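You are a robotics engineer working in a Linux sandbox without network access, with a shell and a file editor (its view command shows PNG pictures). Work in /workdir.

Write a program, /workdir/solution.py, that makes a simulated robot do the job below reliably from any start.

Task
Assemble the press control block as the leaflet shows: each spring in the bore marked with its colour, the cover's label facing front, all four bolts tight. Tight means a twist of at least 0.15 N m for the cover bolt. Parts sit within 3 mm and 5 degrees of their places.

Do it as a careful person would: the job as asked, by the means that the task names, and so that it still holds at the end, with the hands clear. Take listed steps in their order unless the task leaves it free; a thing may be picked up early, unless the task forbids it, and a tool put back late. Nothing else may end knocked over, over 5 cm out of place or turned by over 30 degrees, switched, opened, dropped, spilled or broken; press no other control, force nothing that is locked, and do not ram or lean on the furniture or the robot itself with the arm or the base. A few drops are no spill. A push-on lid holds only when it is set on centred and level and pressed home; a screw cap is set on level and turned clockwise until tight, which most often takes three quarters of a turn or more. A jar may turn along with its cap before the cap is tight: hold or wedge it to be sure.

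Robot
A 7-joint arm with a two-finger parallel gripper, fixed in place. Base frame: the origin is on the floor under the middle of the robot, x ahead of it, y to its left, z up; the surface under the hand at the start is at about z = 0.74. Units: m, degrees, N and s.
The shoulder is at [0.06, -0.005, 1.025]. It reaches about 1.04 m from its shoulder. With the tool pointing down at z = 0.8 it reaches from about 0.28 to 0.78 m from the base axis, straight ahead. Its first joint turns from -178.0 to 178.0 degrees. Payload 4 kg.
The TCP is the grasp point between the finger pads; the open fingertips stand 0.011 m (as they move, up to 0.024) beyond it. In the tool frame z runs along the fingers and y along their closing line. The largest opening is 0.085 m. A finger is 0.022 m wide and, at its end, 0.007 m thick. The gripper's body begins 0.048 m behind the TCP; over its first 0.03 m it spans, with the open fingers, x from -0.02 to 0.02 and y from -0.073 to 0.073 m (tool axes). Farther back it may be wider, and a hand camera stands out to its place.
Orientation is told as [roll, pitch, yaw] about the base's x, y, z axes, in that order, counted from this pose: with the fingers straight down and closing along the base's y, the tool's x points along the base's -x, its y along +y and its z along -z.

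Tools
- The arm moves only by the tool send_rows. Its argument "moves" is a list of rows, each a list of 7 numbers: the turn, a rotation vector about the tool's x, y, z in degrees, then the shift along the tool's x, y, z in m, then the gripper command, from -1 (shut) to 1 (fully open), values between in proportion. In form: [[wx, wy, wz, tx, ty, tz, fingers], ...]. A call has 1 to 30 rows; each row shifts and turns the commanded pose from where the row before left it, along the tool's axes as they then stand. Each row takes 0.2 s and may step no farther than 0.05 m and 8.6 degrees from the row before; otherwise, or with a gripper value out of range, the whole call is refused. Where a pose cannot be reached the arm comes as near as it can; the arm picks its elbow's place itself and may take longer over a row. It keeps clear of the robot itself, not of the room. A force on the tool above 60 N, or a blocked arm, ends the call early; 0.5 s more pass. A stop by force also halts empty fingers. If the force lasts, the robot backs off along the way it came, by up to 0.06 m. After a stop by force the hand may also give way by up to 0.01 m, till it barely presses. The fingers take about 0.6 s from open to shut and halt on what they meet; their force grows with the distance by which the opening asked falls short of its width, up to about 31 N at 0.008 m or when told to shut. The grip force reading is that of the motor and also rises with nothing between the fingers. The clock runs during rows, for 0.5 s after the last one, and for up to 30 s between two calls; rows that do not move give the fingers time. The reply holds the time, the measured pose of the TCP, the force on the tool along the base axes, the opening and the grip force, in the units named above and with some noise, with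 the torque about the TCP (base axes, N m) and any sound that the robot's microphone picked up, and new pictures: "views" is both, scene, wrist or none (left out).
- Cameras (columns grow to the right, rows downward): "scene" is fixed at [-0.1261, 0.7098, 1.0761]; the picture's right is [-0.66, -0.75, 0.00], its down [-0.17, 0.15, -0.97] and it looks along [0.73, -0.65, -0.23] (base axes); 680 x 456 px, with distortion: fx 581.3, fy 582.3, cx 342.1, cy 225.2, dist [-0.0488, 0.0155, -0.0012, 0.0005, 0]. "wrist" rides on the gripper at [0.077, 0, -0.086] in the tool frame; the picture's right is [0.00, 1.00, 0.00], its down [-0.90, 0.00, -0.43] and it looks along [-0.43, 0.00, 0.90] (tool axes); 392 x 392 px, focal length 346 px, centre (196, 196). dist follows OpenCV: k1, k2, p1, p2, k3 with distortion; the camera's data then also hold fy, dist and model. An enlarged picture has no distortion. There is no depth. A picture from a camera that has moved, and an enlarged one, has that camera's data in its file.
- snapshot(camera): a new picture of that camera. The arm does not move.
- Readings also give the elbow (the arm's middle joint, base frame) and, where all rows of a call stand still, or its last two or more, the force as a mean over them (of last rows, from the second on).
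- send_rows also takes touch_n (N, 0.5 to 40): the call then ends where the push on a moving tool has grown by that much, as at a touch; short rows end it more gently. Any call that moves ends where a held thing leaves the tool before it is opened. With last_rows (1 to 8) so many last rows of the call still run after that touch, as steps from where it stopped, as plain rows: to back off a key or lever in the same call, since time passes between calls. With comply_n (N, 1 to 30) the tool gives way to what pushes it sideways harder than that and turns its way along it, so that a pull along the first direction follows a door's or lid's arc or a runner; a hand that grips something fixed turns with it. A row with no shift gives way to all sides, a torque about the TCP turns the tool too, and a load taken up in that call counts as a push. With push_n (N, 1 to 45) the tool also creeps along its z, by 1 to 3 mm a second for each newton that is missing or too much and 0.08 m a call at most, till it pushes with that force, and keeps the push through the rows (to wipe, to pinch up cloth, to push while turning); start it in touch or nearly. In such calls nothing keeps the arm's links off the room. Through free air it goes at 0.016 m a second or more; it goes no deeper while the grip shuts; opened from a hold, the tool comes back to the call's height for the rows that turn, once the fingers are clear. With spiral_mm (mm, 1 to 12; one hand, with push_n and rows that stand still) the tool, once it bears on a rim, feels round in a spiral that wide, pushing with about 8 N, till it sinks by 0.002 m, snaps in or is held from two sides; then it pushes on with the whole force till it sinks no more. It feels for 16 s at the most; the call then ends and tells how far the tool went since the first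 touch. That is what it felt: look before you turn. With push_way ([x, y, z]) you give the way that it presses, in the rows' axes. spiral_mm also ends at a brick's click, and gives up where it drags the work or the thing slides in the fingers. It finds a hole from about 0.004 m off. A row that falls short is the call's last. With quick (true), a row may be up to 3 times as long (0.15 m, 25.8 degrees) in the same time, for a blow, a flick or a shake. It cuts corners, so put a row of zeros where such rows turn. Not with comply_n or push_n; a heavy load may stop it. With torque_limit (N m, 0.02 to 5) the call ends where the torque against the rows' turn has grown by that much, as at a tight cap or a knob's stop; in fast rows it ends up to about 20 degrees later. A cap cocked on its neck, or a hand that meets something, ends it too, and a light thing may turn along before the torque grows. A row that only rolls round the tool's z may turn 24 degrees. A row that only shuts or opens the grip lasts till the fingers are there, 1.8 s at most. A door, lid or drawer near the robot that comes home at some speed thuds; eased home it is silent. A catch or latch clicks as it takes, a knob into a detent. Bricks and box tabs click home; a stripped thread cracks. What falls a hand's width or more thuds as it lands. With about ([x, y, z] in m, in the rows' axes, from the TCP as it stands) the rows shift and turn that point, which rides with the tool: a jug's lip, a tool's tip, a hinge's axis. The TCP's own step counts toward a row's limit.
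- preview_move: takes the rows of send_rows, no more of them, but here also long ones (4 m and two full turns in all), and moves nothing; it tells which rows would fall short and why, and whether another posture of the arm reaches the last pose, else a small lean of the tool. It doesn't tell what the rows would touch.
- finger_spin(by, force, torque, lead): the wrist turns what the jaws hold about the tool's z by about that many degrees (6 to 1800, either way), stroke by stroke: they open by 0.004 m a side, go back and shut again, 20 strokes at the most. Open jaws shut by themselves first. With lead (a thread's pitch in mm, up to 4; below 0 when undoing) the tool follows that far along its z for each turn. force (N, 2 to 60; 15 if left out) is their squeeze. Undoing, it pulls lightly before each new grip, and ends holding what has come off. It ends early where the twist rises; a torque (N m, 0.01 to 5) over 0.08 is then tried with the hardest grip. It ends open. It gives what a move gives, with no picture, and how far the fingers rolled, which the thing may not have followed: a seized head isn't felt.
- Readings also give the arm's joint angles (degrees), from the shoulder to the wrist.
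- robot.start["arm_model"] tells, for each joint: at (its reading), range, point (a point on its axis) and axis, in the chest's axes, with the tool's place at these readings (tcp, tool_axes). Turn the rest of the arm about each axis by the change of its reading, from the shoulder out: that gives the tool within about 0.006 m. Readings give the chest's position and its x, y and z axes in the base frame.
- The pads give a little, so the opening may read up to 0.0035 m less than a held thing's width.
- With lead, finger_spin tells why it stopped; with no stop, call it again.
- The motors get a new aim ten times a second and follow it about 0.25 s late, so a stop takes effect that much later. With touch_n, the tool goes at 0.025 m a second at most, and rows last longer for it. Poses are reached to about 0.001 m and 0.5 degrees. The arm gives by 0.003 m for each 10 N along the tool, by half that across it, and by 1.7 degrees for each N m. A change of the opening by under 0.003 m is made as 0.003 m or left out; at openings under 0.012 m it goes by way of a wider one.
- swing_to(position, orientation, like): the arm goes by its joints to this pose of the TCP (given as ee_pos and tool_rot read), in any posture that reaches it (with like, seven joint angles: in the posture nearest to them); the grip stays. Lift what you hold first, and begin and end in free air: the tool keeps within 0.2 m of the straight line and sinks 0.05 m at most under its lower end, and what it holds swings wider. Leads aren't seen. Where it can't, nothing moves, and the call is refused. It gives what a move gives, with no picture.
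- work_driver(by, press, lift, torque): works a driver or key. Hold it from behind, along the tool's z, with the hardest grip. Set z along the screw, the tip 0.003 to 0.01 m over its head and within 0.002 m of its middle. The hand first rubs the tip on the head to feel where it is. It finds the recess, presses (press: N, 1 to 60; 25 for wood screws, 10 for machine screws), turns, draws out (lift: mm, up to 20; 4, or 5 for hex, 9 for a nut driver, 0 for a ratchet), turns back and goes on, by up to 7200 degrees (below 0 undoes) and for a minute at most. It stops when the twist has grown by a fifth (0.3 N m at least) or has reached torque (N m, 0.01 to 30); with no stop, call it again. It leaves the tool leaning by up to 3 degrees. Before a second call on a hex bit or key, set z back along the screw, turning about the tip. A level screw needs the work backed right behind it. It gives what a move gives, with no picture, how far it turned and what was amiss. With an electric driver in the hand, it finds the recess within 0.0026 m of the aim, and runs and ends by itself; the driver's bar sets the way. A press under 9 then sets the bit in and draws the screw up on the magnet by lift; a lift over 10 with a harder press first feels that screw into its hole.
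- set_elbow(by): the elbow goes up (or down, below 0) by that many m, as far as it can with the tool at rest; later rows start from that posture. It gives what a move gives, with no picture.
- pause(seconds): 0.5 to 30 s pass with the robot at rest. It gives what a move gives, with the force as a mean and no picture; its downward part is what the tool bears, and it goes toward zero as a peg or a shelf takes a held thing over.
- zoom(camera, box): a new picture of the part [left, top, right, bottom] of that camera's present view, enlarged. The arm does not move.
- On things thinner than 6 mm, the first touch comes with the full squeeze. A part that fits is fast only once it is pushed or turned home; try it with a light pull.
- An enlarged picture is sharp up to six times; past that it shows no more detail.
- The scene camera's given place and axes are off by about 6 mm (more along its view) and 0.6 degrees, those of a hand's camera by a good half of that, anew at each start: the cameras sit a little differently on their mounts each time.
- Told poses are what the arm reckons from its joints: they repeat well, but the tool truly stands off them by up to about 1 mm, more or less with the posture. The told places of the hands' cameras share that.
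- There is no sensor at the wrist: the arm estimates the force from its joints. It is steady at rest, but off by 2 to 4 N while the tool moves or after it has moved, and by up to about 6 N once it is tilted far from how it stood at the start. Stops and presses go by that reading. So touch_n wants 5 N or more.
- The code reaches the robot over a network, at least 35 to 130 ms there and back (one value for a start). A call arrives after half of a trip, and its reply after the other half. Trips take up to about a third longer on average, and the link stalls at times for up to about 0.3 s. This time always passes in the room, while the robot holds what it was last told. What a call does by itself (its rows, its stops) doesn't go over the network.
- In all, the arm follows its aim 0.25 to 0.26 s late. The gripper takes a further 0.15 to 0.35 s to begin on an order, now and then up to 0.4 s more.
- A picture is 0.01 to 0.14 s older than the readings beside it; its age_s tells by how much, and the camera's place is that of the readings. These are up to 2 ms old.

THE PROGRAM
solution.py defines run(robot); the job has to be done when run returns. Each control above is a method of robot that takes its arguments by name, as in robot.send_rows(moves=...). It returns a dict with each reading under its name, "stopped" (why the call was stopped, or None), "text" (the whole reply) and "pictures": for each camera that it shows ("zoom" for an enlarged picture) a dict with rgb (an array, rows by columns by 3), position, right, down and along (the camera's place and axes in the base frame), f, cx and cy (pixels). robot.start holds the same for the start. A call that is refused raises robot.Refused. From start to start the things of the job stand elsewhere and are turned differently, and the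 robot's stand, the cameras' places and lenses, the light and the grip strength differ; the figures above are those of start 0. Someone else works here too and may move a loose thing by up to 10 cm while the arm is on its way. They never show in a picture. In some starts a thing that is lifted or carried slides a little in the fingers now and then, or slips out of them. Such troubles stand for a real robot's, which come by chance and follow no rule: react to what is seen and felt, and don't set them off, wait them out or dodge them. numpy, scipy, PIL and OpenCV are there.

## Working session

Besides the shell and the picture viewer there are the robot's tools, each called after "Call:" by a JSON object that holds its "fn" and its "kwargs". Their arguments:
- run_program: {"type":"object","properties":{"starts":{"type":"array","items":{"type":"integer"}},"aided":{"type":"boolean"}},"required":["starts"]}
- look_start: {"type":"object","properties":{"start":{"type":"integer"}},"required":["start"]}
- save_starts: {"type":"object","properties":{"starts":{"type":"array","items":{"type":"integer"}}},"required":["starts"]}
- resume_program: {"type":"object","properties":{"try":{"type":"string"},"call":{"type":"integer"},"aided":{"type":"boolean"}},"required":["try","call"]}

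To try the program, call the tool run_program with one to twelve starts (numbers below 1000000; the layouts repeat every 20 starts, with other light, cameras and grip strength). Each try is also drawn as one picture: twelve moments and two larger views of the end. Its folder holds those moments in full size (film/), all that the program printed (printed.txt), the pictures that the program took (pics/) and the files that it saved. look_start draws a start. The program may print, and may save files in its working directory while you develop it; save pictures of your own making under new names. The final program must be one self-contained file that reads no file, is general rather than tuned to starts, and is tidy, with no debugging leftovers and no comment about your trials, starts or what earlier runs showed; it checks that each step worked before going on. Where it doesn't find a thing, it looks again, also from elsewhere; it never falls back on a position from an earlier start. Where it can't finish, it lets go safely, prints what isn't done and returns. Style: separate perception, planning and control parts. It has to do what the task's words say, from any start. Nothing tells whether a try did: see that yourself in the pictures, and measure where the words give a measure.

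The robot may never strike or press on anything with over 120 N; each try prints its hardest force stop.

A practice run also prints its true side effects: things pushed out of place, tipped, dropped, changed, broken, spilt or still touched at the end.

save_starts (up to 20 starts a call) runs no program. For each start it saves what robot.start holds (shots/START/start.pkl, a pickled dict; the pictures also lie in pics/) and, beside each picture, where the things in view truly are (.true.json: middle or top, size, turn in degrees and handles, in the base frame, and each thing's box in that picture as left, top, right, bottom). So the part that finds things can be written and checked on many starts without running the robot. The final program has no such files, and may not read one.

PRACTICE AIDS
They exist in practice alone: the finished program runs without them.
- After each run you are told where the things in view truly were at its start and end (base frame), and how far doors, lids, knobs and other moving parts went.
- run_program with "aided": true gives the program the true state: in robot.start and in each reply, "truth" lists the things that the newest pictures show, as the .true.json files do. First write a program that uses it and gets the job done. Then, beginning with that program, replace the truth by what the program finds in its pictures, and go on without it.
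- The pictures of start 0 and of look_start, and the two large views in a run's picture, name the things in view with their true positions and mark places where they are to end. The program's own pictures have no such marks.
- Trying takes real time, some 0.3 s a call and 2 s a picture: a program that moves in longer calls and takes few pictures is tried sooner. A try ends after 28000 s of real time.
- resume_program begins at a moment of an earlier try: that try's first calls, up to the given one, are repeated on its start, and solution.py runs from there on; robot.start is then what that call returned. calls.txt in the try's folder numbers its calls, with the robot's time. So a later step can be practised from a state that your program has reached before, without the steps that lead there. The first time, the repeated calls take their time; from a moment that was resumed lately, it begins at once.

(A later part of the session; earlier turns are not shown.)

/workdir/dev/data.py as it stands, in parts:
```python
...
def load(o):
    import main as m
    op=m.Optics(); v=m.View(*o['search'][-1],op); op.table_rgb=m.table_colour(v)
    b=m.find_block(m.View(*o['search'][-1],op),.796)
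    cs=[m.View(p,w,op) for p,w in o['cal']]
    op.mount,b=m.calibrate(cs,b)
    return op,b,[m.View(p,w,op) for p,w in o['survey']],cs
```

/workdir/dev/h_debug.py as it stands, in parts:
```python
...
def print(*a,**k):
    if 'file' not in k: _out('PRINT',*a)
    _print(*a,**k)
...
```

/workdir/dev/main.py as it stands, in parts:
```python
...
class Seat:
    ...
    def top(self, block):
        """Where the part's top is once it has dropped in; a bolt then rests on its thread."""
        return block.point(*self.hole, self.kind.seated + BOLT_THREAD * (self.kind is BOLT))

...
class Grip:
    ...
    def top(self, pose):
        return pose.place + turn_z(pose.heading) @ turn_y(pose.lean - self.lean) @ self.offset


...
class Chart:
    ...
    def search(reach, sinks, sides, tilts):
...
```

Call:
{"fn": "run_program", "kwargs": {"starts": [4,5,6,7,8,9,10,11,12,13,14,15], "aided": true}}

```text
start 4: the program ran to its end; ended at 1058 s after 739 calls; force stops 0; side effects: none; picture: runs/021_start4/film.png
truly, at the start (base frame, m): valve cage middle [0.577, 0.399, 0.767], turned 100.0 degrees; hollow poppet middle [0.718, 0.224, 0.767], turned 0.0 degrees; green poppet spring middle [0.655, 0.285, 0.766], turned -90.0 degrees; valve cage middle [0.763, 0.166, 0.767], turned -109.0 degrees; hollow poppet middle [0.434, 0.207, 0.767], turned 50.0 degrees; red poppet spring middle [0.655, 0.377, 0.766], turned -90.0 degrees; valve cage middle [0.805, 0.391, 0.767], turned -85.0 degrees; hollow poppet middle [0.746, 0.112, 0.767], turned -20.0 degrees; blue poppet spring middle [0.655, 0.331, 0.766], turned -90.0 degrees; dowel pin middle [0.485, -0.132, 0.755], turned 161.0 degrees; dowel pin middle [0.77, -0.204, 0.755], turned -71.0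 degrees; blue control cover middle [0.602, -0.117, 0.756], turned -103.0 degrees; cover bolt middle [0.675, -0.21, 0.771], turned -90.0 degrees; cover bolt middle [0.675, -0.252, 0.771], turned -90.0 degrees; cover bolt middle [0.675, -0.294, 0.771], turned -90.0 degrees; cover bolt middle [0.675, -0.336, 0.771], turned -90.0 degrees
truly, at the end (base frame, m): valve cage middle [0.63, 0.156, 0.779], turned 149.0 degrees; hollow poppet middle [0.718, 0.224, 0.767], turned 0.0 degrees; valve cage middle [0.63, 0.1, 0.779], turned -49.0 degrees; hollow poppet middle [0.63, 0.1, 0.787], turned 114.0 degrees; red poppet spring middle [0.63, 0.1, 0.803], turned -40.0 degrees; valve cage middle [0.746, 0.206, 0.767], turned -42.0 degrees; hollow poppet middle [0.63, 0.044, 0.779], turned 61.0 degrees; blue poppet spring middle [0.63, 0.044, 0.795], turned -15.0 degrees; dowel pin middle [0.646, 0.128, 0.795], turned -93.0 degrees; dowel pin middle [0.614, 0.072, 0.795], turned 28.0 degrees; blue control cover middle [0.611, -0.12, 0.756], turned -108.0 degrees; cover bolt middle [0.553, -0.017, 0.745], turned 62.0 degrees; cover bolt middle [0.745, -0.311, 0.745], turned -139.0 degrees; cover bolt middle [0.514, 0.192, 0.745], turned -50.0 degrees; cover bolt middle [0.674, -0.335, 0.771], turned -118.0 degrees; red hex key middle [0.585, -0.31, 0.785], turned -90.0 degrees
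cage in the blue bore DROP at [0.708 0.138 0.923] home [0.806 0.39  0.793] lean 31
poppet in the green bore DROP at [0.745 0.111 0.899] home [0.746 0.112 0.793] lean 0
cover DROP at [ 0.605 -0.108  0.905] home [ 0.602 -0.118  0.771] lean 0
bolt 1 DROP at [0.466 0.186 1.044] home [ 0.675 -0.295  0.797] lean 0
bolt 2 its hole is not to be seen
bolt 2 its hole is not to be seen
bolt 3 its hole is not to be seen
bolt 3 its hole is not to be seen
bolt 4 its hole is not to be seen
recover it slipped out of the fingers
bolt 4 its hole is not to be seen
sim 1058 real 1501 pics 230

start 5: the program ran to its end; ended at 1117 s after 796 calls; force stops 0; side effects: none; picture: runs/021_start5/film.png
truly, at the start (base frame, m): valve cage middle [0.687, 0.406, 0.767], turned -149.0 degrees; hollow poppet middle [0.544, 0.595, 0.767], turned -139.0 degrees; green poppet spring middle [0.538, 0.254, 0.759], turned -110.0 degrees; valve cage middle [0.512, 0.523, 0.767], turned -61.0 degrees; hollow poppet middle [0.443, 0.126, 0.767], turned 120.0 degrees; red poppet spring middle [0.605, 0.377, 0.766], turned -90.0 degrees; valve cage middle [0.674, 0.284, 0.767], turned -93.0 degrees; hollow poppet middle [0.768, 0.463, 0.767], turned -158.0 degrees; blue poppet spring middle [0.605, 0.331, 0.766], turned -90.0 degrees; dowel pin middle [0.65, 0.002, 0.755], turned -107.0 degrees; dowel pin middle [0.613, -0.05, 0.755], turned -60.0 degrees; brass orifice middle [0.638, -0.377, 0.752], turned 131.0 degrees; blue control cover middle [0.438, -0.046, 0.756], turned -123.0 degrees; cover bolt middle [0.625, -0.21, 0.771], turned -90.0 degrees; cover bolt middle [0.625, -0.252, 0.771], turned -90.0 degrees; cover bolt middle [0.625, -0.294, 0.771], turned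 -90.0 degrees
truly, at the end (base frame, m): valve cage middle [0.581, 0.045, 0.779], turned -100.0 degrees; hollow poppet middle [0.582, 0.101, 0.787], turned -108.0 degrees; valve cage middle [0.582, 0.156, 0.779], turned -19.0 degrees; hollow poppet middle [0.582, 0.157, 0.787], turned -165.0 degrees; red poppet spring middle [0.581, 0.101, 0.803], turned -48.0 degrees; valve cage middle [0.582, 0.101, 0.779], turned -70.0 degrees; hollow poppet middle [0.581, 0.045, 0.787], turned -116.0 degrees; blue poppet spring middle [0.581, 0.045, 0.803], turned -41.0 degrees; dowel pin middle [0.598, 0.128, 0.795], turned -21.0 degrees; dowel pin middle [0.598, -0.05, 0.745], turned -44.0 degrees; brass orifice middle [0.597, 0.072, 0.796], turned 126.0 degrees; blue control cover middle [0.665, 0.104, 0.756], turned -83.0 degrees; cover bolt middle [0.625, -0.21, 0.771], turned -90.0 degrees; cover bolt middle [0.626, -0.252, 0.771], turned -89.0 degrees; cover bolt middle [0.698, -0.353, 0.745], turned -91.0 degrees; cover bolt middle [0.685, -0.384, 0.745], turned -132.0 degrees
dowel 2 DROP at [ 0.606 -0.028  0.925] home [ 0.612 -0.049  0.77 ] lean 0
cover DROP at [0.624 0.11  0.877] home [ 0.438 -0.046  0.772] lean 0
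bolt 1 its hole is not to be seen
bolt 1 its hole is not to be seen
bolt 2 its hole is not to be seen
bolt 2 its hole is not to be seen
bolt 3 its hole is not to be seen
bolt 3 its hole is not to be seen
bolt 4 its hole is not to be seen
bolt 4 its hole is not to be seen
sim 1117 real 1560 pics 240

start 6: the program ran to its end; ended at 474 s after 338 calls; force stops 0; side effects: none; picture: runs/021_start6/film.png
truly, at the start (base frame, m): valve cage middle [0.407, 0.229, 0.767], turned 117.0 degrees; hollow poppet middle [0.499, 0.453, 0.767], turned 177.0 degrees; green poppet spring middle [0.67, 0.181, 0.759], turned -107.0 degrees; valve cage middle [0.38, 0.425, 0.767], turned -97.0 degrees; hollow poppet middle [0.558, 0.258, 0.767], turned 51.0 degrees; red poppet spring middle [0.605, 0.327, 0.766], turned -90.0 degrees; valve cage middle [0.683, 0.286, 0.767], turned -138.0 degrees; hollow poppet middle [0.654, 0.517, 0.767], turned 85.0 degrees; blue poppet spring middle [0.605, 0.281, 0.766], turned -90.0 degrees; dowel pin middle [0.721, -0.32, 0.755], turned -54.0 degrees; dowel pin middle [0.67, 0.149, 0.755], turned 125.0 degrees; brass orifice middle [0.682, -0.037, 0.752], turned 113.0 degrees; blue control cover middle [0.516, -0.163, 0.756], turned 95.0 degrees; cover bolt middle [0.625, -0.26, 0.771], turned -90.0 degrees; cover bolt middle [0.625, -0.302, 0.771], turned -90.0 degrees; cover bolt middle [0.625, -0.344, 0.771], turned -90.0 degrees
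truly, at the end (base frame, m): blue control cover middle [0.581, 0.05, 0.812], turned -90.0 degrees; cover bolt middle [0.562, 0.132, 0.814], turned 59.0 degrees; cover bolt middle [0.598, -0.032, 0.814], turned 31.0 degrees; cover bolt middle [0.562, -0.032, 0.814], turned -108.0 degrees; cover bolt middle [0.598, 0.132, 0.814], turned 59.0 degrees; steel press block middle [0.58, 0.05, 0.768], turned -90.0 degrees; press control leaflet middle [0.867, 0.178, 0.873], turned -80.0 degrees; red hex key middle [0.535, -0.36, 0.785], turned -90.0 degrees
sim 474 real 715 pics 78

start 7: the program ran to its end; ended at 550 s after 392 calls; force stops 0; side effects: none; picture: runs/021_start7/film.png
truly, at the start (base frame, m): valve cage middle [0.451, 0.154, 0.767], turned 176.0 degrees; hollow poppet middle [0.445, 0.226, 0.767], turned -38.0 degrees; green poppet spring middle [0.605, 0.285, 0.766], turned -90.0 degrees; valve cage middle [0.685, 0.273, 0.767], turned 15.0 degrees; hollow poppet middle [0.692, 0.215, 0.767], turned 8.0 degrees; red poppet spring middle [0.605, 0.377, 0.766], turned -90.0 degrees; valve cage middle [0.447, 0.298, 0.767], turned 36.0 degrees; hollow poppet middle [0.674, 0.115, 0.767], turned -88.0 degrees; blue poppet spring middle [0.605, 0.331, 0.766], turned -90.0 degrees; dowel pin middle [0.476, -0.084, 0.755], turned 34.0 degrees; dowel pin middle [0.452, -0.015, 0.755], turned 103.0 degrees; brass orifice middle [0.651, -0.083, 0.752], turned -115.0 degrees; blue control cover middle [0.561, -0.128, 0.756], turned -93.0 degrees; cover bolt middle [0.625, -0.21, 0.771], turned -90.0 degrees; cover bolt middle [0.625, -0.252, 0.771], turned -90.0 degrees; cover bolt middle [0.625, -0.294, 0.771], turned -90.0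 degrees
truly, at the end (base frame, m): blue control cover middle [0.572, 0.103, 0.812], turned -86.0 degrees; cover bolt middle [0.596, 0.023, 0.814], turned 21.0 degrees; cover bolt middle [0.548, 0.184, 0.814], turned 67.0 degrees; cover bolt middle [0.56, 0.02, 0.814], turned 59.0 degrees; cover bolt middle [0.584, 0.186, 0.814], turned 72.0 degrees; steel press block middle [0.572, 0.103, 0.768], turned -86.0 degrees; press control leaflet middle [0.863, 0.235, 0.873], turned -83.0 degrees; red hex key middle [0.535, -0.31, 0.785], turned -90.0 degrees
cover the block is not to be seen
sim 550 real 814 pics 96

start 8: the program ran to its end; ended at 997 s after 845 calls; force stops 0; side effects: none; picture: runs/021_start8/film.png
truly, at the start (base frame, m): valve cage middle [0.387, 0.285, 0.767], turned 139.0 degrees; hollow poppet middle [0.464, 0.42, 0.767], turned -42.0 degrees; green poppet spring middle [0.605, 0.335, 0.766], turned -90.0 degrees; valve cage middle [0.742, 0.383, 0.767], turned 144.0 degrees; hollow poppet middle [0.743, 0.452, 0.767], turned 40.0 degrees; red poppet spring middle [0.605, 0.427, 0.766], turned -90.0 degrees; valve cage middle [0.481, 0.24, 0.767], turned 133.0 degrees; hollow poppet middle [0.378, 0.419, 0.767], turned -22.0 degrees; blue poppet spring middle [0.605, 0.381, 0.766], turned -90.0 degrees; dowel pin middle [0.6, 0.009, 0.755], turned -46.0 degrees; dowel pin middle [0.474, -0.027, 0.755], turned 169.0 degrees; brass orifice middle [0.488, -0.082, 0.752], turned -172.0 degrees; blue control cover middle [0.559, -0.113, 0.756], turned -83.0 degrees; cover bolt middle [0.625, -0.16, 0.771], turned -90.0 degrees; cover bolt middle [0.625, -0.202, 0.771], turned -90.0 degrees; cover bolt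 middle [0.625, -0.244, 0.771], turned -90.0 degrees
truly, at the end (base frame, m): hollow poppet middle [0.464, 0.42, 0.767], turned -42.0 degrees; green poppet spring middle [0.605, 0.335, 0.766], turned -90.0 degrees; valve cage middle [0.742, 0.383, 0.767], turned 144.0 degrees; hollow poppet middle [0.743, 0.452, 0.767], turned 40.0 degrees; red poppet spring middle [0.605, 0.427, 0.766], turned -90.0 degrees; hollow poppet middle [0.378, 0.419, 0.767], turned -22.0 degrees; blue poppet spring middle [0.605, 0.381, 0.766], turned -90.0 degrees; blue control cover middle [0.58, 0.151, 0.812], turned -90.0 degrees; cover bolt middle [0.598, 0.068, 0.814], turned 63.0 degrees; cover bolt middle [0.562, 0.232, 0.814], turned 54.0 degrees; cover bolt middle [0.562, 0.068, 0.814], turned 49.0 degrees; cover bolt middle [0.598, 0.232, 0.814], turned 61.0 degrees; press control leaflet middle [0.769, 0.028, 0.873], turned -96.0 degrees; steel press block middle [0.58, 0.15, 0.768], turned -90.0 degrees; red hex key middle [0.535, -0.26, 0.785], turned -90.0 degrees
cage in the green bore the cage is not where it was
cage in the red bore the arm falls short of its pose
cage in the blue bore the arm falls short of its pose
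cage in the blue bore the arm falls short of its pose
poppet in the green bore the arm falls short of its pose
poppet in the green bore the arm falls short of its pose
poppet in the red bore the arm falls short of its pose
poppet in the red bore the arm falls short of its pose
poppet in the blue bore the arm falls short of its pose
poppet in the blue bore the arm falls short of its pose
green spring the arm falls short of its pose
green spring the arm falls short of its pose
red spring the arm falls short of its pose
red spring the arm falls short of its pose
blue spring the arm falls short of its pose
blue spring the arm falls short of its pose
cover the cover's label is not to be seen
sim 997 real 1298 pics 280

start 9: the program ran to its end; ended at 517 s after 358 calls; force stops 0; side effects: none; picture: runs/021_start9/film.png
truly, at the start (base frame, m): valve cage middle [0.511, 0.368, 0.767], turned -15.0 degrees; hollow poppet middle [0.859, 0.316, 0.767], turned 68.0 degrees; green poppet spring middle [0.66, 0.148, 0.759], turned 67.0 degrees; valve cage middle [0.51, 0.0, 0.767], turned -27.0 degrees; hollow poppet middle [0.624, 0.182, 0.767], turned 76.0 degrees; red poppet spring middle [0.655, 0.277, 0.766], turned -90.0 degrees; valve cage middle [0.756, 0.13, 0.767], turned 7.0 degrees; hollow poppet middle [0.391, 0.138, 0.767], turned -83.0 degrees; blue poppet spring middle [0.655, 0.231, 0.766], turned -90.0 degrees; dowel pin middle [0.727, -0.046, 0.755], turned 55.0 degrees; dowel pin middle [0.766, -0.46, 0.755], turned -121.0 degrees; brass orifice middle [0.764, 0.016, 0.752], turned -36.0 degrees; blue control cover middle [0.467, -0.134, 0.756], turned -123.0 degrees; cover bolt middle [0.675, -0.31, 0.771], turned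 -90.0 degrees; cover bolt middle [0.675, -0.352, 0.771], turned -90.0 degrees; cover bolt middle [0.675, -0.394, 0.771], turned -90.0 degrees
truly, at the end (base frame, m): blue control cover middle [0.63, 0.0, 0.812], turned -90.0 degrees; cover bolt middle [0.648, 0.082, 0.814], turned 58.0 degrees; cover bolt middle [0.648, -0.082, 0.814], turned -144.0 degrees; cover bolt middle [0.612, -0.082, 0.814], turned -106.0 degrees; cover bolt middle [0.612, 0.082, 0.814], turned 21.0 degrees; steel press block middle [0.63, 0.0, 0.768], turned -90.0 degrees; press control leaflet middle [0.949, -0.032, 0.873], turned -106.0 degrees; red hex key middle [0.585, -0.41, 0.785], turned -90.0 degrees
cage in the green bore the cage is not where it was
sim 517 real 712 pics 88

start 10: the program ran to its end; ended at 484 s after 344 calls; force stops 0; side effects: none; picture: runs/021_start10/film.png
truly, at the start (base frame, m): valve cage middle [0.498, 0.19, 0.767], turned -52.0 degrees; hollow poppet middle [0.568, 0.539, 0.767], turned -42.0 degrees; green poppet spring middle [0.684, 0.178, 0.759], turned -160.0 degrees; valve cage middle [0.444, 0.356, 0.767], turned 46.0 degrees; hollow poppet middle [0.48, 0.083, 0.767], turned 124.0 degrees; red poppet spring middle [0.605, 0.327, 0.766], turned -90.0 degrees; valve cage middle [0.705, 0.321, 0.767], turned 6.0 degrees; hollow poppet middle [0.388, 0.324, 0.767], turned 2.0 degrees; blue poppet spring middle [0.605, 0.281, 0.766], turned -90.0 degrees; dowel pin middle [0.47, -0.08, 0.755], turned 89.0 degrees; dowel pin middle [0.709, -0.163, 0.755], turned -70.0 degrees; brass orifice middle [0.493, 0.008, 0.752], turned -127.0 degrees; blue control cover middle [0.505, -0.213, 0.756], turned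 61.0 degrees; cover bolt middle [0.625, -0.26, 0.771], turned -90.0 degrees; cover bolt middle [0.625, -0.302, 0.771], turned -90.0 degrees; cover bolt middle [0.625, -0.344, 0.771], turned -90.0 degrees
truly, at the end (base frame, m): dowel pin middle [0.703, -0.14, 0.745], turned 13.0 degrees; blue control cover middle [0.58, 0.051, 0.812], turned -91.0 degrees; cover bolt middle [0.562, 0.132, 0.814], turned 50.0 degrees; cover bolt middle [0.598, -0.032, 0.814], turned -160.0 degrees; cover bolt middle [0.562, -0.032, 0.814], turned -111.0 degrees; cover bolt middle [0.598, 0.132, 0.814], turned 57.0 degrees; steel press block middle [0.58, 0.05, 0.768], turned -90.0 degrees; press control leaflet middle [0.872, 0.144, 0.873], turned -86.0 degrees; red hex key middle [0.535, -0.36, 0.785], turned -90.0 degrees
dowel 1 DROP at [ 0.697 -0.117  0.926] home [ 0.709 -0.164  0.77 ] lean 0
sim 484 real 694 pics 85

start 11: the program ran to its end; ended at 457 s after 317 calls; force stops 0; side effects: none; picture: runs/021_start11/film.png
truly, at the start (base frame, m): valve cage middle [0.701, 0.081, 0.767], turned 44.0 degrees; hollow poppet middle [0.65, 0.55, 0.767], turned 5.0 degrees; green poppet spring middle [0.605, 0.285, 0.766], turned -90.0 degrees; valve cage middle [0.503, 0.128, 0.767], turned -90.0 degrees; hollow poppet middle [0.38, 0.088, 0.767], turned 11.0 degrees; red poppet spring middle [0.605, 0.377, 0.766], turned -90.0 degrees; valve cage middle [0.336, 0.206, 0.767], turned -111.0 degrees; hollow poppet middle [0.45, 0.407, 0.767], turned 91.0 degrees; blue poppet spring middle [0.605, 0.331, 0.766], turned -90.0 degrees; dowel pin middle [0.661, -0.165, 0.755], turned 74.0 degrees; dowel pin middle [0.692, -0.074, 0.755],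 turned 67.0 degrees; brass orifice middle [0.71, 0.031, 0.752], turned -174.0 degrees; blue control cover middle [0.534, -0.131, 0.756], turned -109.0 degrees; cover bolt middle [0.625, -0.21, 0.771], turned -90.0 degrees; cover bolt middle [0.625, -0.252, 0.771], turned -90.0 degrees; cover bolt middle [0.625, -0.294, 0.771], turned -90.0 degrees
truly, at the end (base frame, m): blue control cover middle [0.58, 0.1, 0.812], turned -90.0 degrees; cover bolt middle [0.598, 0.018, 0.814], turned 21.0 degrees; cover bolt middle [0.562, 0.182, 0.814], turned 65.0 degrees; cover bolt middle [0.562, 0.018, 0.814], turned 67.0 degrees; cover bolt middle [0.598, 0.182, 0.814], turned 50.0 degrees; steel press block middle [0.58, 0.1, 0.768], turned -90.0 degrees; press control leaflet middle [0.882, 0.188, 0.873], turned -93.0 degrees; red hex key middle [0.535, -0.31, 0.785], turned -90.0 degrees
sim 457 real 661 pics 73

start 12: the program ran to its end; ended at 494 s after 360 calls; force stops 0; side effects: none; picture: runs/021_start12/film.png
truly, at the start (base frame, m): valve cage middle [0.739, 0.388, 0.767], turned -3.0 degrees; hollow poppet middle [0.542, 0.254, 0.767], turned -85.0 degrees; green poppet spring middle [0.605, 0.235, 0.766], turned -90.0 degrees; valve cage middle [0.681, 0.079, 0.767], turned 129.0 degrees; hollow poppet middle [0.539, 0.176, 0.767], turned -176.0 degrees; red poppet spring middle [0.605, 0.327, 0.766], turned -90.0 degrees; valve cage middle [0.743, 0.447, 0.767], turned -110.0 degrees; hollow poppet middle [0.495, 0.199, 0.767], turned 152.0 degrees; blue poppet spring middle [0.605, 0.281, 0.766], turned -90.0 degrees; dowel pin middle [0.498, 0.035, 0.755], turned 150.0 degrees; dowel pin middle [0.594, -0.35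, 0.755], turned 38.0 degrees; brass orifice middle [0.709, -0.064, 0.752], turned -85.0 degrees; blue control cover middle [0.482, -0.172, 0.756], turned -62.0 degrees; cover bolt middle [0.625, -0.26, 0.771], turned -90.0 degrees; cover bolt middle [0.625, -0.302, 0.771], turned -90.0 degrees; cover bolt middle [0.625, -0.344, 0.771], turned -90.0 degrees
truly, at the end (base frame, m): blue control cover middle [0.58, 0.05, 0.812], turned -90.0 degrees; cover bolt middle [0.598, -0.032, 0.814], turned -149.0 degrees; cover bolt middle [0.562, 0.132, 0.814], turned 53.0 degrees; cover bolt middle [0.562, -0.032, 0.814], turned -117.0 degrees; cover bolt middle [0.598, 0.132, 0.814], turned 58.0 degrees; steel press block middle [0.58, 0.05, 0.768], turned -90.0 degrees; press control leaflet middle [0.875, 0.126, 0.873], turned -100.0 degrees; red hex key middle [0.535, -0.36, 0.785], turned -90.0 degrees
cover the cover's label is not to be seen
sim 494 real 699 pics 92

start 13: the program ran to its end; ended at 477 s after 325 calls; force stops 0; side effects: none; picture: runs/021_start13/film.png
truly, at the start (base frame, m): valve cage middle [0.509, 0.221, 0.767], turned 16.0 degrees; hollow poppet middle [0.656, 0.165, 0.767], turned 132.0 degrees; green poppet spring middle [0.605, 0.135, 0.766], turned -90.0 degrees; valve cage middle [0.666, -0.035, 0.767], turned 150.0 degrees; hollow poppet middle [0.666, 0.114, 0.767], turned -109.0 degrees; red poppet spring middle [0.605, 0.227, 0.766], turned -90.0 degrees; valve cage middle [0.678, 0.47, 0.767], turned -164.0 degrees; hollow poppet middle [0.352, 0.196, 0.767], turned 145.0 degrees; blue poppet spring middle [0.605, 0.181, 0.766], turned -90.0 degrees; dowel pin middle [0.503, -0.069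, 0.755], turned 13.0 degrees; dowel pin middle [0.688, -0.096, 0.755], turned 177.0 degrees; brass orifice middle [0.667, -0.317, 0.752], turned 99.0 degrees; blue control cover middle [0.443, -0.31, 0.756], turned -153.0 degrees; cover bolt middle [0.625, -0.36, 0.771], turned -90.0 degrees; cover bolt middle [0.625, -0.402, 0.771], turned -90.0 degrees; cover bolt middle [0.625, -0.444, 0.771], turned -90.0 degrees
truly, at the end (base frame, m): blue control cover middle [0.579, -0.05, 0.812], turned -90.0 degrees; cover bolt middle [0.562, -0.132, 0.814], turned -144.0 degrees; cover bolt middle [0.598, 0.032, 0.814], turned 61.0 degrees; cover bolt middle [0.598, -0.132, 0.814], turned -130.0 degrees; cover bolt middle [0.562, 0.032, 0.814], turned 63.0 degrees; steel press block middle [0.58, -0.05, 0.768], turned -90.0 degrees; press control leaflet middle [0.867, -0.032, 0.873], turned -101.0 degrees; red hex key middle [0.535, -0.46, 0.785], turned -90.0 degrees
sim 477 real 636 pics 73

start 14: the program ran to its end; ended at 468 s after 341 calls; force stops 0; side effects: none; picture: runs/021_start14/film.png
truly, at the start (base frame, m): valve cage middle [0.689, 0.15, 0.767], turned -140.0 degrees; hollow poppet middle [0.745, 0.555, 0.767], turned 119.0 degrees; green poppet spring middle [0.605, 0.335, 0.766], turned -90.0 degrees; valve cage middle [0.545, 0.541, 0.767], turned 156.0 degrees; hollow poppet middle [0.67, 0.427, 0.767], turned -101.0 degrees; red poppet spring middle [0.605, 0.427, 0.766], turned -90.0 degrees; valve cage middle [0.68, 0.26, 0.767], turned -45.0 degrees; hollow poppet middle [0.398, 0.411, 0.767], turned -83.0 degrees; blue poppet spring middle [0.605, 0.381, 0.766], turned -90.0 degrees; dowel pin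 middle [0.679, -0.059, 0.755], turned -163.0 degrees; dowel pin middle [0.492, 0.08, 0.755], turned -35.0 degrees; brass orifice middle [0.44, 0.091, 0.752], turned 110.0 degrees; blue control cover middle [0.558, -0.064, 0.756], turned -98.0 degrees; cover bolt middle [0.625, -0.16, 0.771], turned -90.0 degrees; cover bolt middle [0.625, -0.202, 0.771], turned -90.0 degrees; cover bolt middle [0.625, -0.244, 0.771], turned -90.0 degrees
truly, at the end (base frame, m): red poppet spring middle [0.514, 0.41, 0.759], turned 157.0 degrees; blue control cover middle [0.58, 0.15, 0.812], turned -90.0 degrees; cover bolt middle [0.598, 0.068, 0.814], turned 12.0 degrees; cover bolt middle [0.562, 0.232, 0.814], turned 55.0 degrees; cover bolt middle [0.562, 0.068, 0.814], turned 50.0 degrees; cover bolt middle [0.598, 0.232, 0.814], turned 69.0 degrees; steel press block middle [0.58, 0.15, 0.768], turned -90.0 degrees; press control leaflet middle [0.883, 0.066, 0.873], turned -89.0 degrees; red hex key middle [0.535, -0.26, 0.785], turned -90.0 degrees
red spring DROP at [0.601 0.335 0.924] home [0.606 0.427 0.785] lean 0
sim 468 real 649 pics 84

start 15: the program ran to its end; ended at 1819 s after 1571 calls; force stops 0; side effects: none; picture: runs/021_start15/film.png
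truly, at the start (base frame, m): valve cage middle [0.673, 0.487, 0.767], turned -133.0 degrees; hollow poppet middle [0.345, 0.26, 0.767], turned 147.0 degrees; green poppet spring middle [0.549, 0.336, 0.759], turned -58.0 degrees; valve cage middle [0.463, 0.059, 0.767], turned -35.0 degrees; hollow poppet middle [0.424, 0.349, 0.767], turned 30.0 degrees; red poppet spring middle [0.605, 0.427, 0.766], turned -90.0 degrees; valve cage middle [0.463, 0.243, 0.767], turned -127.0 degrees; hollow poppet middle [0.687, 0.185, 0.767], turned 52.0 degrees; blue poppet spring middle [0.605, 0.381, 0.766], turned -90.0 degrees; dowel pin middle [0.718, -0.249, 0.755], turned 56.0 degrees; dowel pin middle [0.574, -0.37, 0.755], turned 5.0 degrees; brass orifice middle [0.674, -0.003, 0.752], turned -152.0 degrees; blue control cover middle [0.419, -0.076, 0.756], turned -99.0 degrees; cover bolt middle [0.625, -0.16, 0.771], turned -90.0 degrees; cover bolt middle [0.625, -0.202, 0.771], turned -90.0 degrees; cover bolt middle [0.625, -0.244, 0.771], turned -90.0 degrees
truly, at the end (base frame, m): valve cage middle [0.673, 0.487, 0.767], turned -133.0 degrees; hollow poppet middle [0.345, 0.26, 0.767], turned 147.0 degrees; green poppet spring middle [0.549, 0.336, 0.759], turned -58.0 degrees; valve cage middle [0.58, 0.15, 0.779], turned 41.0 degrees; hollow poppet middle [0.424, 0.349, 0.767], turned 30.0 degrees; red poppet spring middle [0.605, 0.427, 0.766], turned -90.0 degrees; valve cage middle [0.58, 0.206, 0.779], turned -73.0 degrees; hollow poppet middle [0.687, 0.185, 0.767], turned 52.0 degrees; blue poppet spring middle [0.605, 0.381, 0.766], turned -90.0 degrees; dowel pin middle [0.596, 0.178, 0.795], turned 167.0 degrees; dowel pin middle [0.564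, 0.122, 0.795], turned 124.0 degrees; brass orifice middle [0.596, 0.122, 0.796], turned -58.0 degrees; blue control cover middle [0.421, -0.076, 0.756], turned -100.0 degrees; cover bolt middle [0.625, -0.16, 0.771], turned -90.0 degrees; cover bolt middle [0.625, -0.202, 0.771], turned -90.0 degrees; cover bolt middle [0.625, -0.244, 0.771], turned -90.0 degrees
survey: the arm falls short of its pose
survey: the arm falls short of its pose
survey: the arm falls short of its pose
survey: the arm falls short of its pose
survey: the arm falls short of its pose
cage in the green bore the cage is not where it was
cage in the blue bore the arm falls short of its pose
cage in the blue bore the arm falls short of its pose
poppet in the green bore the arm falls short of its pose
poppet in the green bore the arm falls short of its pose
poppet in the red bore the arm falls short of its pose
poppet in the red bore the arm falls short of its pose
poppet in the blue bore the arm falls short of its pose
poppet in the blue bore the arm falls short of its pose
green spring the arm falls short of its pose
green spring the arm falls short of its pose
red spring the arm falls short of its pose
red spring the arm falls short of its pose
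blue spring the arm falls short of its pose
blue spring the arm falls short of its pose
dowel 1 it does not go into its hole
cover the block is not to be seen
cover the block is not to be seen
bolt 1 its hole is not to be seen
bolt 1 its hole is not to be seen
bolt 2 its hole is not to be seen
bolt 2 its hole is not to be seen
bolt 3 its hole is not to be seen
bolt 3 its hole is not to be seen
bolt 4 its hole is not to be seen
bolt 4 its hole is not to be seen
sim 1819 real 2418 pics 528
```

```bash
cd /workdir
for s in 4 5 7 8 9 10 14 15; do echo == $s; grep -E "NEW|STOP|PRINT|short" runs/021_start$s/trace.txt | cut -c1-210 | awk '!/is not to be seen/' | head -16; done
```

```text
== 4
121 p28 STOP send_rows stopped in row 10: the held thing left the tool; the commanded pose is now the measured one [0.7088, 0.1383, 0.9231] 0.0
121 p28 PRINT cage in the blue bore DROP at [0.708 0.138 0.923] home [0.806 0.39  0.793] lean 31
128 p29 NEW valve cage [0.746 0.206 0.767] tilt 0 yaw -42.0
173 p42 STOP send_rows stopped in row 4: the held thing left the tool; the commanded pose is now the measured one [0.7454, 0.1116, 0.8991] 0.0
173 p42 PRINT poppet in the green bore DROP at [0.745 0.111 0.899] home [0.746 0.112 0.793] lean 0
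181 p43 NEW hollow poppet [0.748 0.114 0.767] tilt 0 yaw -13.0
404 p81 STOP send_rows stopped in row 4: the held thing left the tool; the commanded pose is now the measured one [0.6055, -0.1076, 0.9054] 0.0018
404 p81 PRINT cover DROP at [ 0.605 -0.108  0.905] home [ 0.602 -0.118  0.771] lean 0
414 p82 NEW blue control cover [ 0.611 -0.12   0.756] tilt 0 yaw -108.0
472 p97 STOP send_rows stopped in row 5: the held thing left the tool; the commanded pose is now the measured one [0.4666, 0.186, 1.0445] 0.0
472 p97 PRINT bolt 1 DROP at [0.466 0.186 1.044] home [ 0.675 -0.295  0.797] lean 0
480 p98 NEW cover bolt [0.514 0.192 0.745] tilt 86 yaw -50.0
576 p119 NEW cover bolt [ 0.745 -0.311  0.745] tilt 86 yaw -139.0
970 p210 STOP send_rows stopped in row 7: the held thing left the tool; the commanded pose is now the measured one [0.5894, 0.059, 0.9937] 0.0
970 p210 PRINT recover it slipped out of the fingers
975 p211 NEW cover bolt [ 0.553 -0.017  0.745] tilt 86 yaw 62.0
== 5
322 p56 STOP send_rows stopped in row 8: the held thing left the tool; the commanded pose is now the measured one [0.6066, -0.0281, 0.9251] 0.0
322 p56 PRINT dowel 2 DROP at [ 0.606 -0.028  0.925] home [ 0.612 -0.049  0.77 ] lean 0
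330 p57 NEW dowel pin [ 0.598 -0.05   0.745] tilt 90 yaw -44.0
385 p72 STOP send_rows stopped in row 3: the held thing left the tool; the commanded pose is now the measured one [0.6247, 0.1097, 0.8767] 0.0
385 p72 PRINT cover DROP at [0.624 0.11  0.877] home [ 0.438 -0.046  0.772] lean 0
392 p73 NEW blue control cover [0.665 0.104 0.756] tilt 180 yaw -83.0
1032 p220 NEW cover bolt [ 0.698 -0.353  0.745] tilt 86 yaw -91.0
== 7
389 p68 NEW blue control cover [ 0.563 -0.122  0.756] tilt 0 yaw -93.0
== 8
63 p22 NEW valve cage [0.413 0.215 0.767] tilt 0 yaw 131.0
65 p23 PRINT cage in the green bore the cage is not where it was
134 p40 short goal=[0.39, 0.29, 0.8] h=221.02 l=0.0 at=[0.39, 0.28, 0.8] q=[175.2, -73.1, 93.5, 109.3, 75.3, 81.1, -62.2] 
134 p40 PRINT cage in the red bore the arm falls short of its pose
199 p56 short goal=[0.74, 0.38, 0.84] h=209.27 l=18.0 at=[0.68, 0.27, 0.92] q=[175.4, -71.3, 92.2, 55.8, 73.5, 87.1, -1.0] 
199 p56 PRINT cage in the blue bore the arm falls short of its pose
237 p69 short goal=[0.74, 0.38, 0.84] h=209.29 l=18.0 at=[0.68, 0.32, 1.03] q=[175.5, -57.9, 94.6, 64.2, 73.0, 78.3, -34.3] 
237 p69 PRINT cage in the blue bore the arm falls short of its pose
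275 p82 short goal=[0.46, 0.42, 0.84] h=226.06 l=0.0 at=[0.65, 0.32, 1.03] q=[175.5, -59.6, 88.3, 67.3, 75.9, 84.0, -36.9] 
275 p82 PRINT poppet in the green bore the arm falls short of its pose
314 p95 short goal=[0.38, 0.42, 0.84] h=232.78 l=0.0 at=[0.6, 0.34, 1.01] q=[175.3, -58.5, 90.4, 74.6, 71.6, 81.8, -39.1] 
314 p95 PRINT poppet in the green bore the arm falls short of its pose
353 p108 short goal=[0.38, 0.42, 0.84] h=232.78 l=0.0 at=[0.6, 0.34, 1.01] q=[175.4, -58.2, 90.7, 74.4, 71.4, 81.7, -38.8] 
353 p108 PRINT poppet in the red bore the arm falls short of its pose
392 p121 short goal=[0.38, 0.42, 0.84] h=232.79 l=0.0 at=[0.6, 0.34, 1.01] q=[175.4, -54.7, 96.7, 73.3, 66.3, 77.5, -36.3] 
392 p121 PRINT poppet in the red bore the arm falls short of its pose
== 9
63 p22 NEW valve cage [0.58  0.35  0.767] tilt 0 yaw -10.0
65 p23 PRINT cage in the green bore the cage is not where it was
== 10
288 p52 STOP send_rows stopped in row 7: the held thing left the tool; the commanded pose is now the measured one [0.6971, -0.1166, 0.9255] 0.0
288 p52 PRINT dowel 1 DROP at [ 0.697 -0.117  0.926] home [ 0.709 -0.164  0.77 ] lean 0
296 p53 NEW dowel pin [ 0.703 -0.14   0.745] tilt 90 yaw 13.0
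== 14
217 p43 STOP send_rows stopped in row 7: the held thing left the tool; the commanded pose is now the measured one [0.6008, 0.3357, 0.9243] 0.0
217 p43 PRINT red spring DROP at [0.601 0.335 0.924] home [0.606 0.427 0.785] lean 0
224 p44 NEW red poppet spring [0.514 0.41  0.759] tilt 0 yaw 157.0
== 15
41 p15 short goal=[0.53, 0.2, 0.9] h=107.26 l=35.0 at=[0.54, 0.18, 0.93] q=[175.2, -63.5, 93.0, 90.8, 81.0, 107.9, -139.0] 
41 p15 PRINT survey: the arm falls short of its pose
77 p30 short goal=[0.53, 0.2, 0.9] h=107.31 l=35.0 at=[0.54, 0.18, 0.93] q=[175.3, -63.2, 92.7, 91.2, 81.2, 107.6, -138.0] 
77 p30 PRINT survey: the arm falls short of its pose
112 p45 short goal=[0.53, 0.2, 0.9] h=107.27 l=35.0 at=[0.54, 0.18, 0.93] q=[175.2, -64.0, 91.9, 91.2, 81.9, 108.7, -139.1] 
112 p45 PRINT survey: the arm falls short of its pose
149 p60 short goal=[0.53, 0.2, 0.9] h=107.3 l=35.0 at=[0.54, 0.18, 0.93] q=[175.4, -64.8, 91.2, 91.1, 82.2, 109.8, -140.0] 
149 p60 PRINT survey: the arm falls short of its pose
187 p75 short goal=[0.53, 0.2, 0.9] h=107.3 l=35.0 at=[0.54, 0.18, 0.93] q=[175.4, -64.8, 91.4, 90.8, 82.4, 109.9, -140.3] 
187 p75 PRINT survey: the arm falls short of its pose
222 p89 NEW valve cage [0.411 0.213 0.767] tilt 0 yaw -137.0
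224 p90 PRINT cage in the green bore the cage is not where it was
306 p109 short goal=[0.67, 0.48, 0.84] h=218.54 l=18.0 at=[0.64, 0.28, 0.92] q=[175.3, -69.7, 91.8, 60.6, 70.1, 89.6, 7.0] 
306 p109 PRINT cage in the blue bore the arm falls short of its pose
344 p122 short goal=[0.67, 0.48, 0.84] h=218.46 l=18.0 at=[0.67, 0.32, 1.05] q=[175.3, -57.8, 90.6, 64.0, 74.6, 81.4, -34.8] 
344 p122 PRINT cage in the blue bore the arm falls short of its pose
```

```bash
cd /workdir; awk '$1>=325 && $1<=440' runs/021_start7/trace.txt | cut -c1-190 | head -40; echo; grep -n "label\|cover" runs/021_start12/trace.txt | cut -c1-150| head -20; echo;  grep -h "cover on" runs/021*/trace.txt; echo; grep -h "HAND" runs/021*/trace.txt | python3 -c "
import sys,re
for l in sys.stdin:
    m=re.search(r'HAND (.*) top.*d=\[(.*)\] tilt=(\S+)',l)
    if m:
        d=[float(x) for x in m.group(2).split(',')]
        if max(map(abs,d[:2]))>1.2 or abs(d[2])>2 or float(m.group(3))>1: print(l.split()[0],m.group(1),d,m.group(3))
" | head -50
```

```text
325 p59 cover share=0.89 moved=[0.31, 0.21, -0.01] yaw=0.12 
333 p59 took width=56.0 
337 p60 HAND cover top=[620.16, 99.69, 868.24] heading=90.09 TRUE d=[1.3, 0.2, -7.2] tilt=11 yaw=-90.0
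337 p60 grip first=0.23 share=0.59 shift=[4.88, -0.01, -8.23] tilt=10.05 
337 p60 marks n=2.0 shift=[0.45, -0.11, 0.0] 
343 p60 cover on touched=1.0 left=29.43 force=[5.1, 1.6, -6.5] 
346 p61 HAND cover top=[620.73, 100.36, 868.85] heading=90.09 TRUE d=[4.6, 0.7, -9.8] tilt=20 yaw=-89.0
346 p61 grip first=0.09 share=0.24 shift=[3.67, 1.14, -10.98] tilt=6.14 
369 p67 PRINT cover the block is not to be seen
389 p68 NEW blue control cover [ 0.563 -0.122  0.756] tilt 0 yaw -93.0
389 p68 block moved=[-7.59, 3.16, 0.0] yaw=3.8 
415 p80 stock [('bolt', [0.626, -0.336]), ('bolt', [0.626, -0.294]), ('bolt', [0.625, -0.252]), ('bolt', [0.625, -0.21]), ('bolt', [0.61, 0.518])] 
424 p81 cover share=1.0 moved=[-0.05, 0.38, -0.37] yaw=0.29 
424 p81 label evidence=0.32 
427 p82 cover share=0.87 moved=[0.13, -0.33, -0.32] yaw=0.05 
432 p82 took width=56.0 
436 p83 HAND cover top=[612.88, 105.74, 868.51] heading=93.89 TRUE d=[0.3, 0.9, -2.5] tilt=7 yaw=-86.0
436 p83 grip first=0.35 share=0.9 shift=[2.16, -0.59, -2.62] tilt=5.64 
436 p83 marks n=2.0 shift=[-0.0, -0.09, 0.0] 

114:321 p59 cover share=1.0 moved=[0.22, -0.81, -0.22] yaw=0.21 
115:321 p59 label evidence=0.05 
116:325 p60 cover share=1.0 moved=[-0.68, -0.21, 0.06] yaw=-0.11 
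117:325 p60 label evidence=0.0 
118:329 p61 cover share=1.0 moved=[0.5, 0.57, -0.06] yaw=0.09 
119:329 p61 label evidence=0.06 
120:334 p62 cover share=1.0 moved=[-0.9, -0.26, 0.19] yaw=-0.06 
121:334 p62 label evidence=0.0 
122:334 p62 PRINT cover the cover's label is not to be seen
125:375 p76 cover share=1.0 moved=[-0.05, -0.43, -0.09] yaw=0.07 
126:375 p76 label evidence=0.08 
127:379 p77 cover share=1.0 moved=[-0.34, -0.54, -0.37] yaw=-0.1 
128:379 p77 label evidence=0.35 
129:385 p78 cover share=0.99 moved=[-0.04, -0.08, 0.33] yaw=0.0 
131:395 p79 HAND cover top=[619.78, 49.35, 867.44] heading=89.98 TRUE d=[0.7, -0.2, -0.4] tilt=0 yaw=-90.0
134:402 p79 cover on touched=0.0 left=0.61 force=[0.2, 0.8, -2.9] 
135:405 p80 cover share=0.95 moved=[-0.28, -0.16, -0.3] yaw=0.08 

381 p72 cover on touched=0.0 left=0.34 force=[-0.9, 1.2, -4.4] 
351 p60 cover on touched=0.0 left=1.03 force=[-2.7, 1.3, 4.0] 
402 p79 cover on touched=0.0 left=0.61 force=[0.2, 0.8, -2.9] 
374 p60 cover on touched=0.0 left=0.93 force=[0.4, 0.4, -2.7] 
368 p71 cover on touched=1.0 left=1.91 force=[1.1, -0.3, -5.9] 
383 p72 cover on touched=1.0 left=3.9 force=[0.7, 1.3, -3.9] 
377 p65 cover on touched=0.0 left=-0.23 force=[0.4, -0.7, -5.4] 
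343 p60 cover on touched=1.0 left=29.43 force=[5.1, 1.6, -6.5] 
443 p83 cover on touched=0.0 left=1.01 force=[-0.1, -0.1, -0.3] 
890 p267 cover on touched=0.0 left=0.48 force=[-3.5, -3.1, -2.4] 
414 p75 cover on touched=0.0 left=-0.04 force=[-0.8, -1.1, -3.7] 

96 cage [-0.9, -0.4, -2.7] 0
248 blue spring [-1.5, -0.6, -0.1] 1
377 cover [1.3, -0.1, 0.6] 1
209 green spring [2.0, 0.3, 0.3] 2
228 red spring [0.5, 0.1, 0.3] 2
297 dowel [1.4, 0.5, -0.6] 0
322 dowel [1.6, 0.2, 0.3] 1
345 cover [0.6, 0.5, -1.7] 6
375 bolt [392.6, 35.3, -116.9] 0
177 poppet [1.6, -0.5, 0.8] 1
197 green spring [0.0, -0.1, -0.4] 2
237 blue spring [1.2, -0.2, -0.0] 2
283 dowel [1.3, -0.2, -0.2] 1
422 bolt [386.1, 69.2, -116.1] 0
178 poppet [0.1, -1.5, -3.4] 0
226 green spring [0.5, 0.6, 0.6] 2
251 red spring [-0.2, -0.5, 0.2] 2
345 dowel [-1.5, -0.8, -0.8] 1
367 cover [0.1, 1.0, -1.6] 3
445 bolt [-4.0, 36.7, -75.1] 0
468 bolt [-1.0, -1.5, 0.0] 1
200 green spring [0.3, 0.8, -0.4] 2
267 blue spring [-0.3, 0.5, -0.3] 2
314 dowel [-0.6, 0.2, -2.9] 0
362 cover [1.2, -0.1, -4.3] 6
387 bolt [392.0, 5.5, -117.6] 0
1002 cover [-5.3, 0.4, -0.0] 0
1088 cover [-6.4, -0.1, 0.1] 0
1171 bolt [388.5, 70.0, -117.3] 0
1182 bolt [388.2, 72.5, -118.1] 0
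1190 bolt [387.3, 72.2, -118.1] 0
1255 bolt [388.7, 71.4, -117.2] 0
1266 bolt [388.1, 72.3, -117.2] 0
1277 bolt [388.6, 72.9, -117.1] 0
1347 bolt [228.0, 72.1, -117.7] 0
1355 bolt [227.0, 74.4, -118.2] 0
1366 bolt [227.7, 74.3, -118.0] 0
1434 bolt [226.4, 72.5, -117.7] 0
1444 bolt [228.6, 74.4, -118.2] 0
1452 bolt [226.7, 73.3, -117.8] 0
1520 bolt [386.1, 97.5, -117.6] 0
1531 bolt [387.3, 96.3, -117.8] 0
1539 bolt [386.5, 98.2, -118.4] 0
1608 bolt [386.9, 97.7, -117.3] 0
1619 bolt [388.4, 95.4, -118.2] 0
1627 bolt [386.9, 98.2, -118.0] 0
1693 bolt [227.2, 38.7, -117.4] 0
1704 bolt [228.9, 40.0, -117.1] 0
1712 bolt [227.0, 39.5, -117.5] 0
1781 bolt [228.1, 38.2, -117.6] 0
```

```bash
cd /workdir
python3 - <<'E'
import pickle,numpy as np,cv2
ims=[]
for s in (4,5,6,7):
    o=pickle.load(open(f'/workdir/runs/020_start{s}/lying.pkl','rb'))
    for t,tag,p,w in o['close']:
        a=cv2.resize(p['rgb'],(250,250),interpolation=cv2.INTER_AREA).copy(); cv2.putText(a,f"{s} {t['name'][:12]} {tag} {t['tilt']}",(2,12),0,.4,(255,255,0),1); ims.append(a)
n=8
while len(ims)%n: ims.append(ims[0]*0)
cv2.imwrite('dev/t.png',np.vstack([np.hstack(ims[i:i+n]) for i in range(0,len(ims),n)])[...,::-1])
E
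```

```text
(no output)
```

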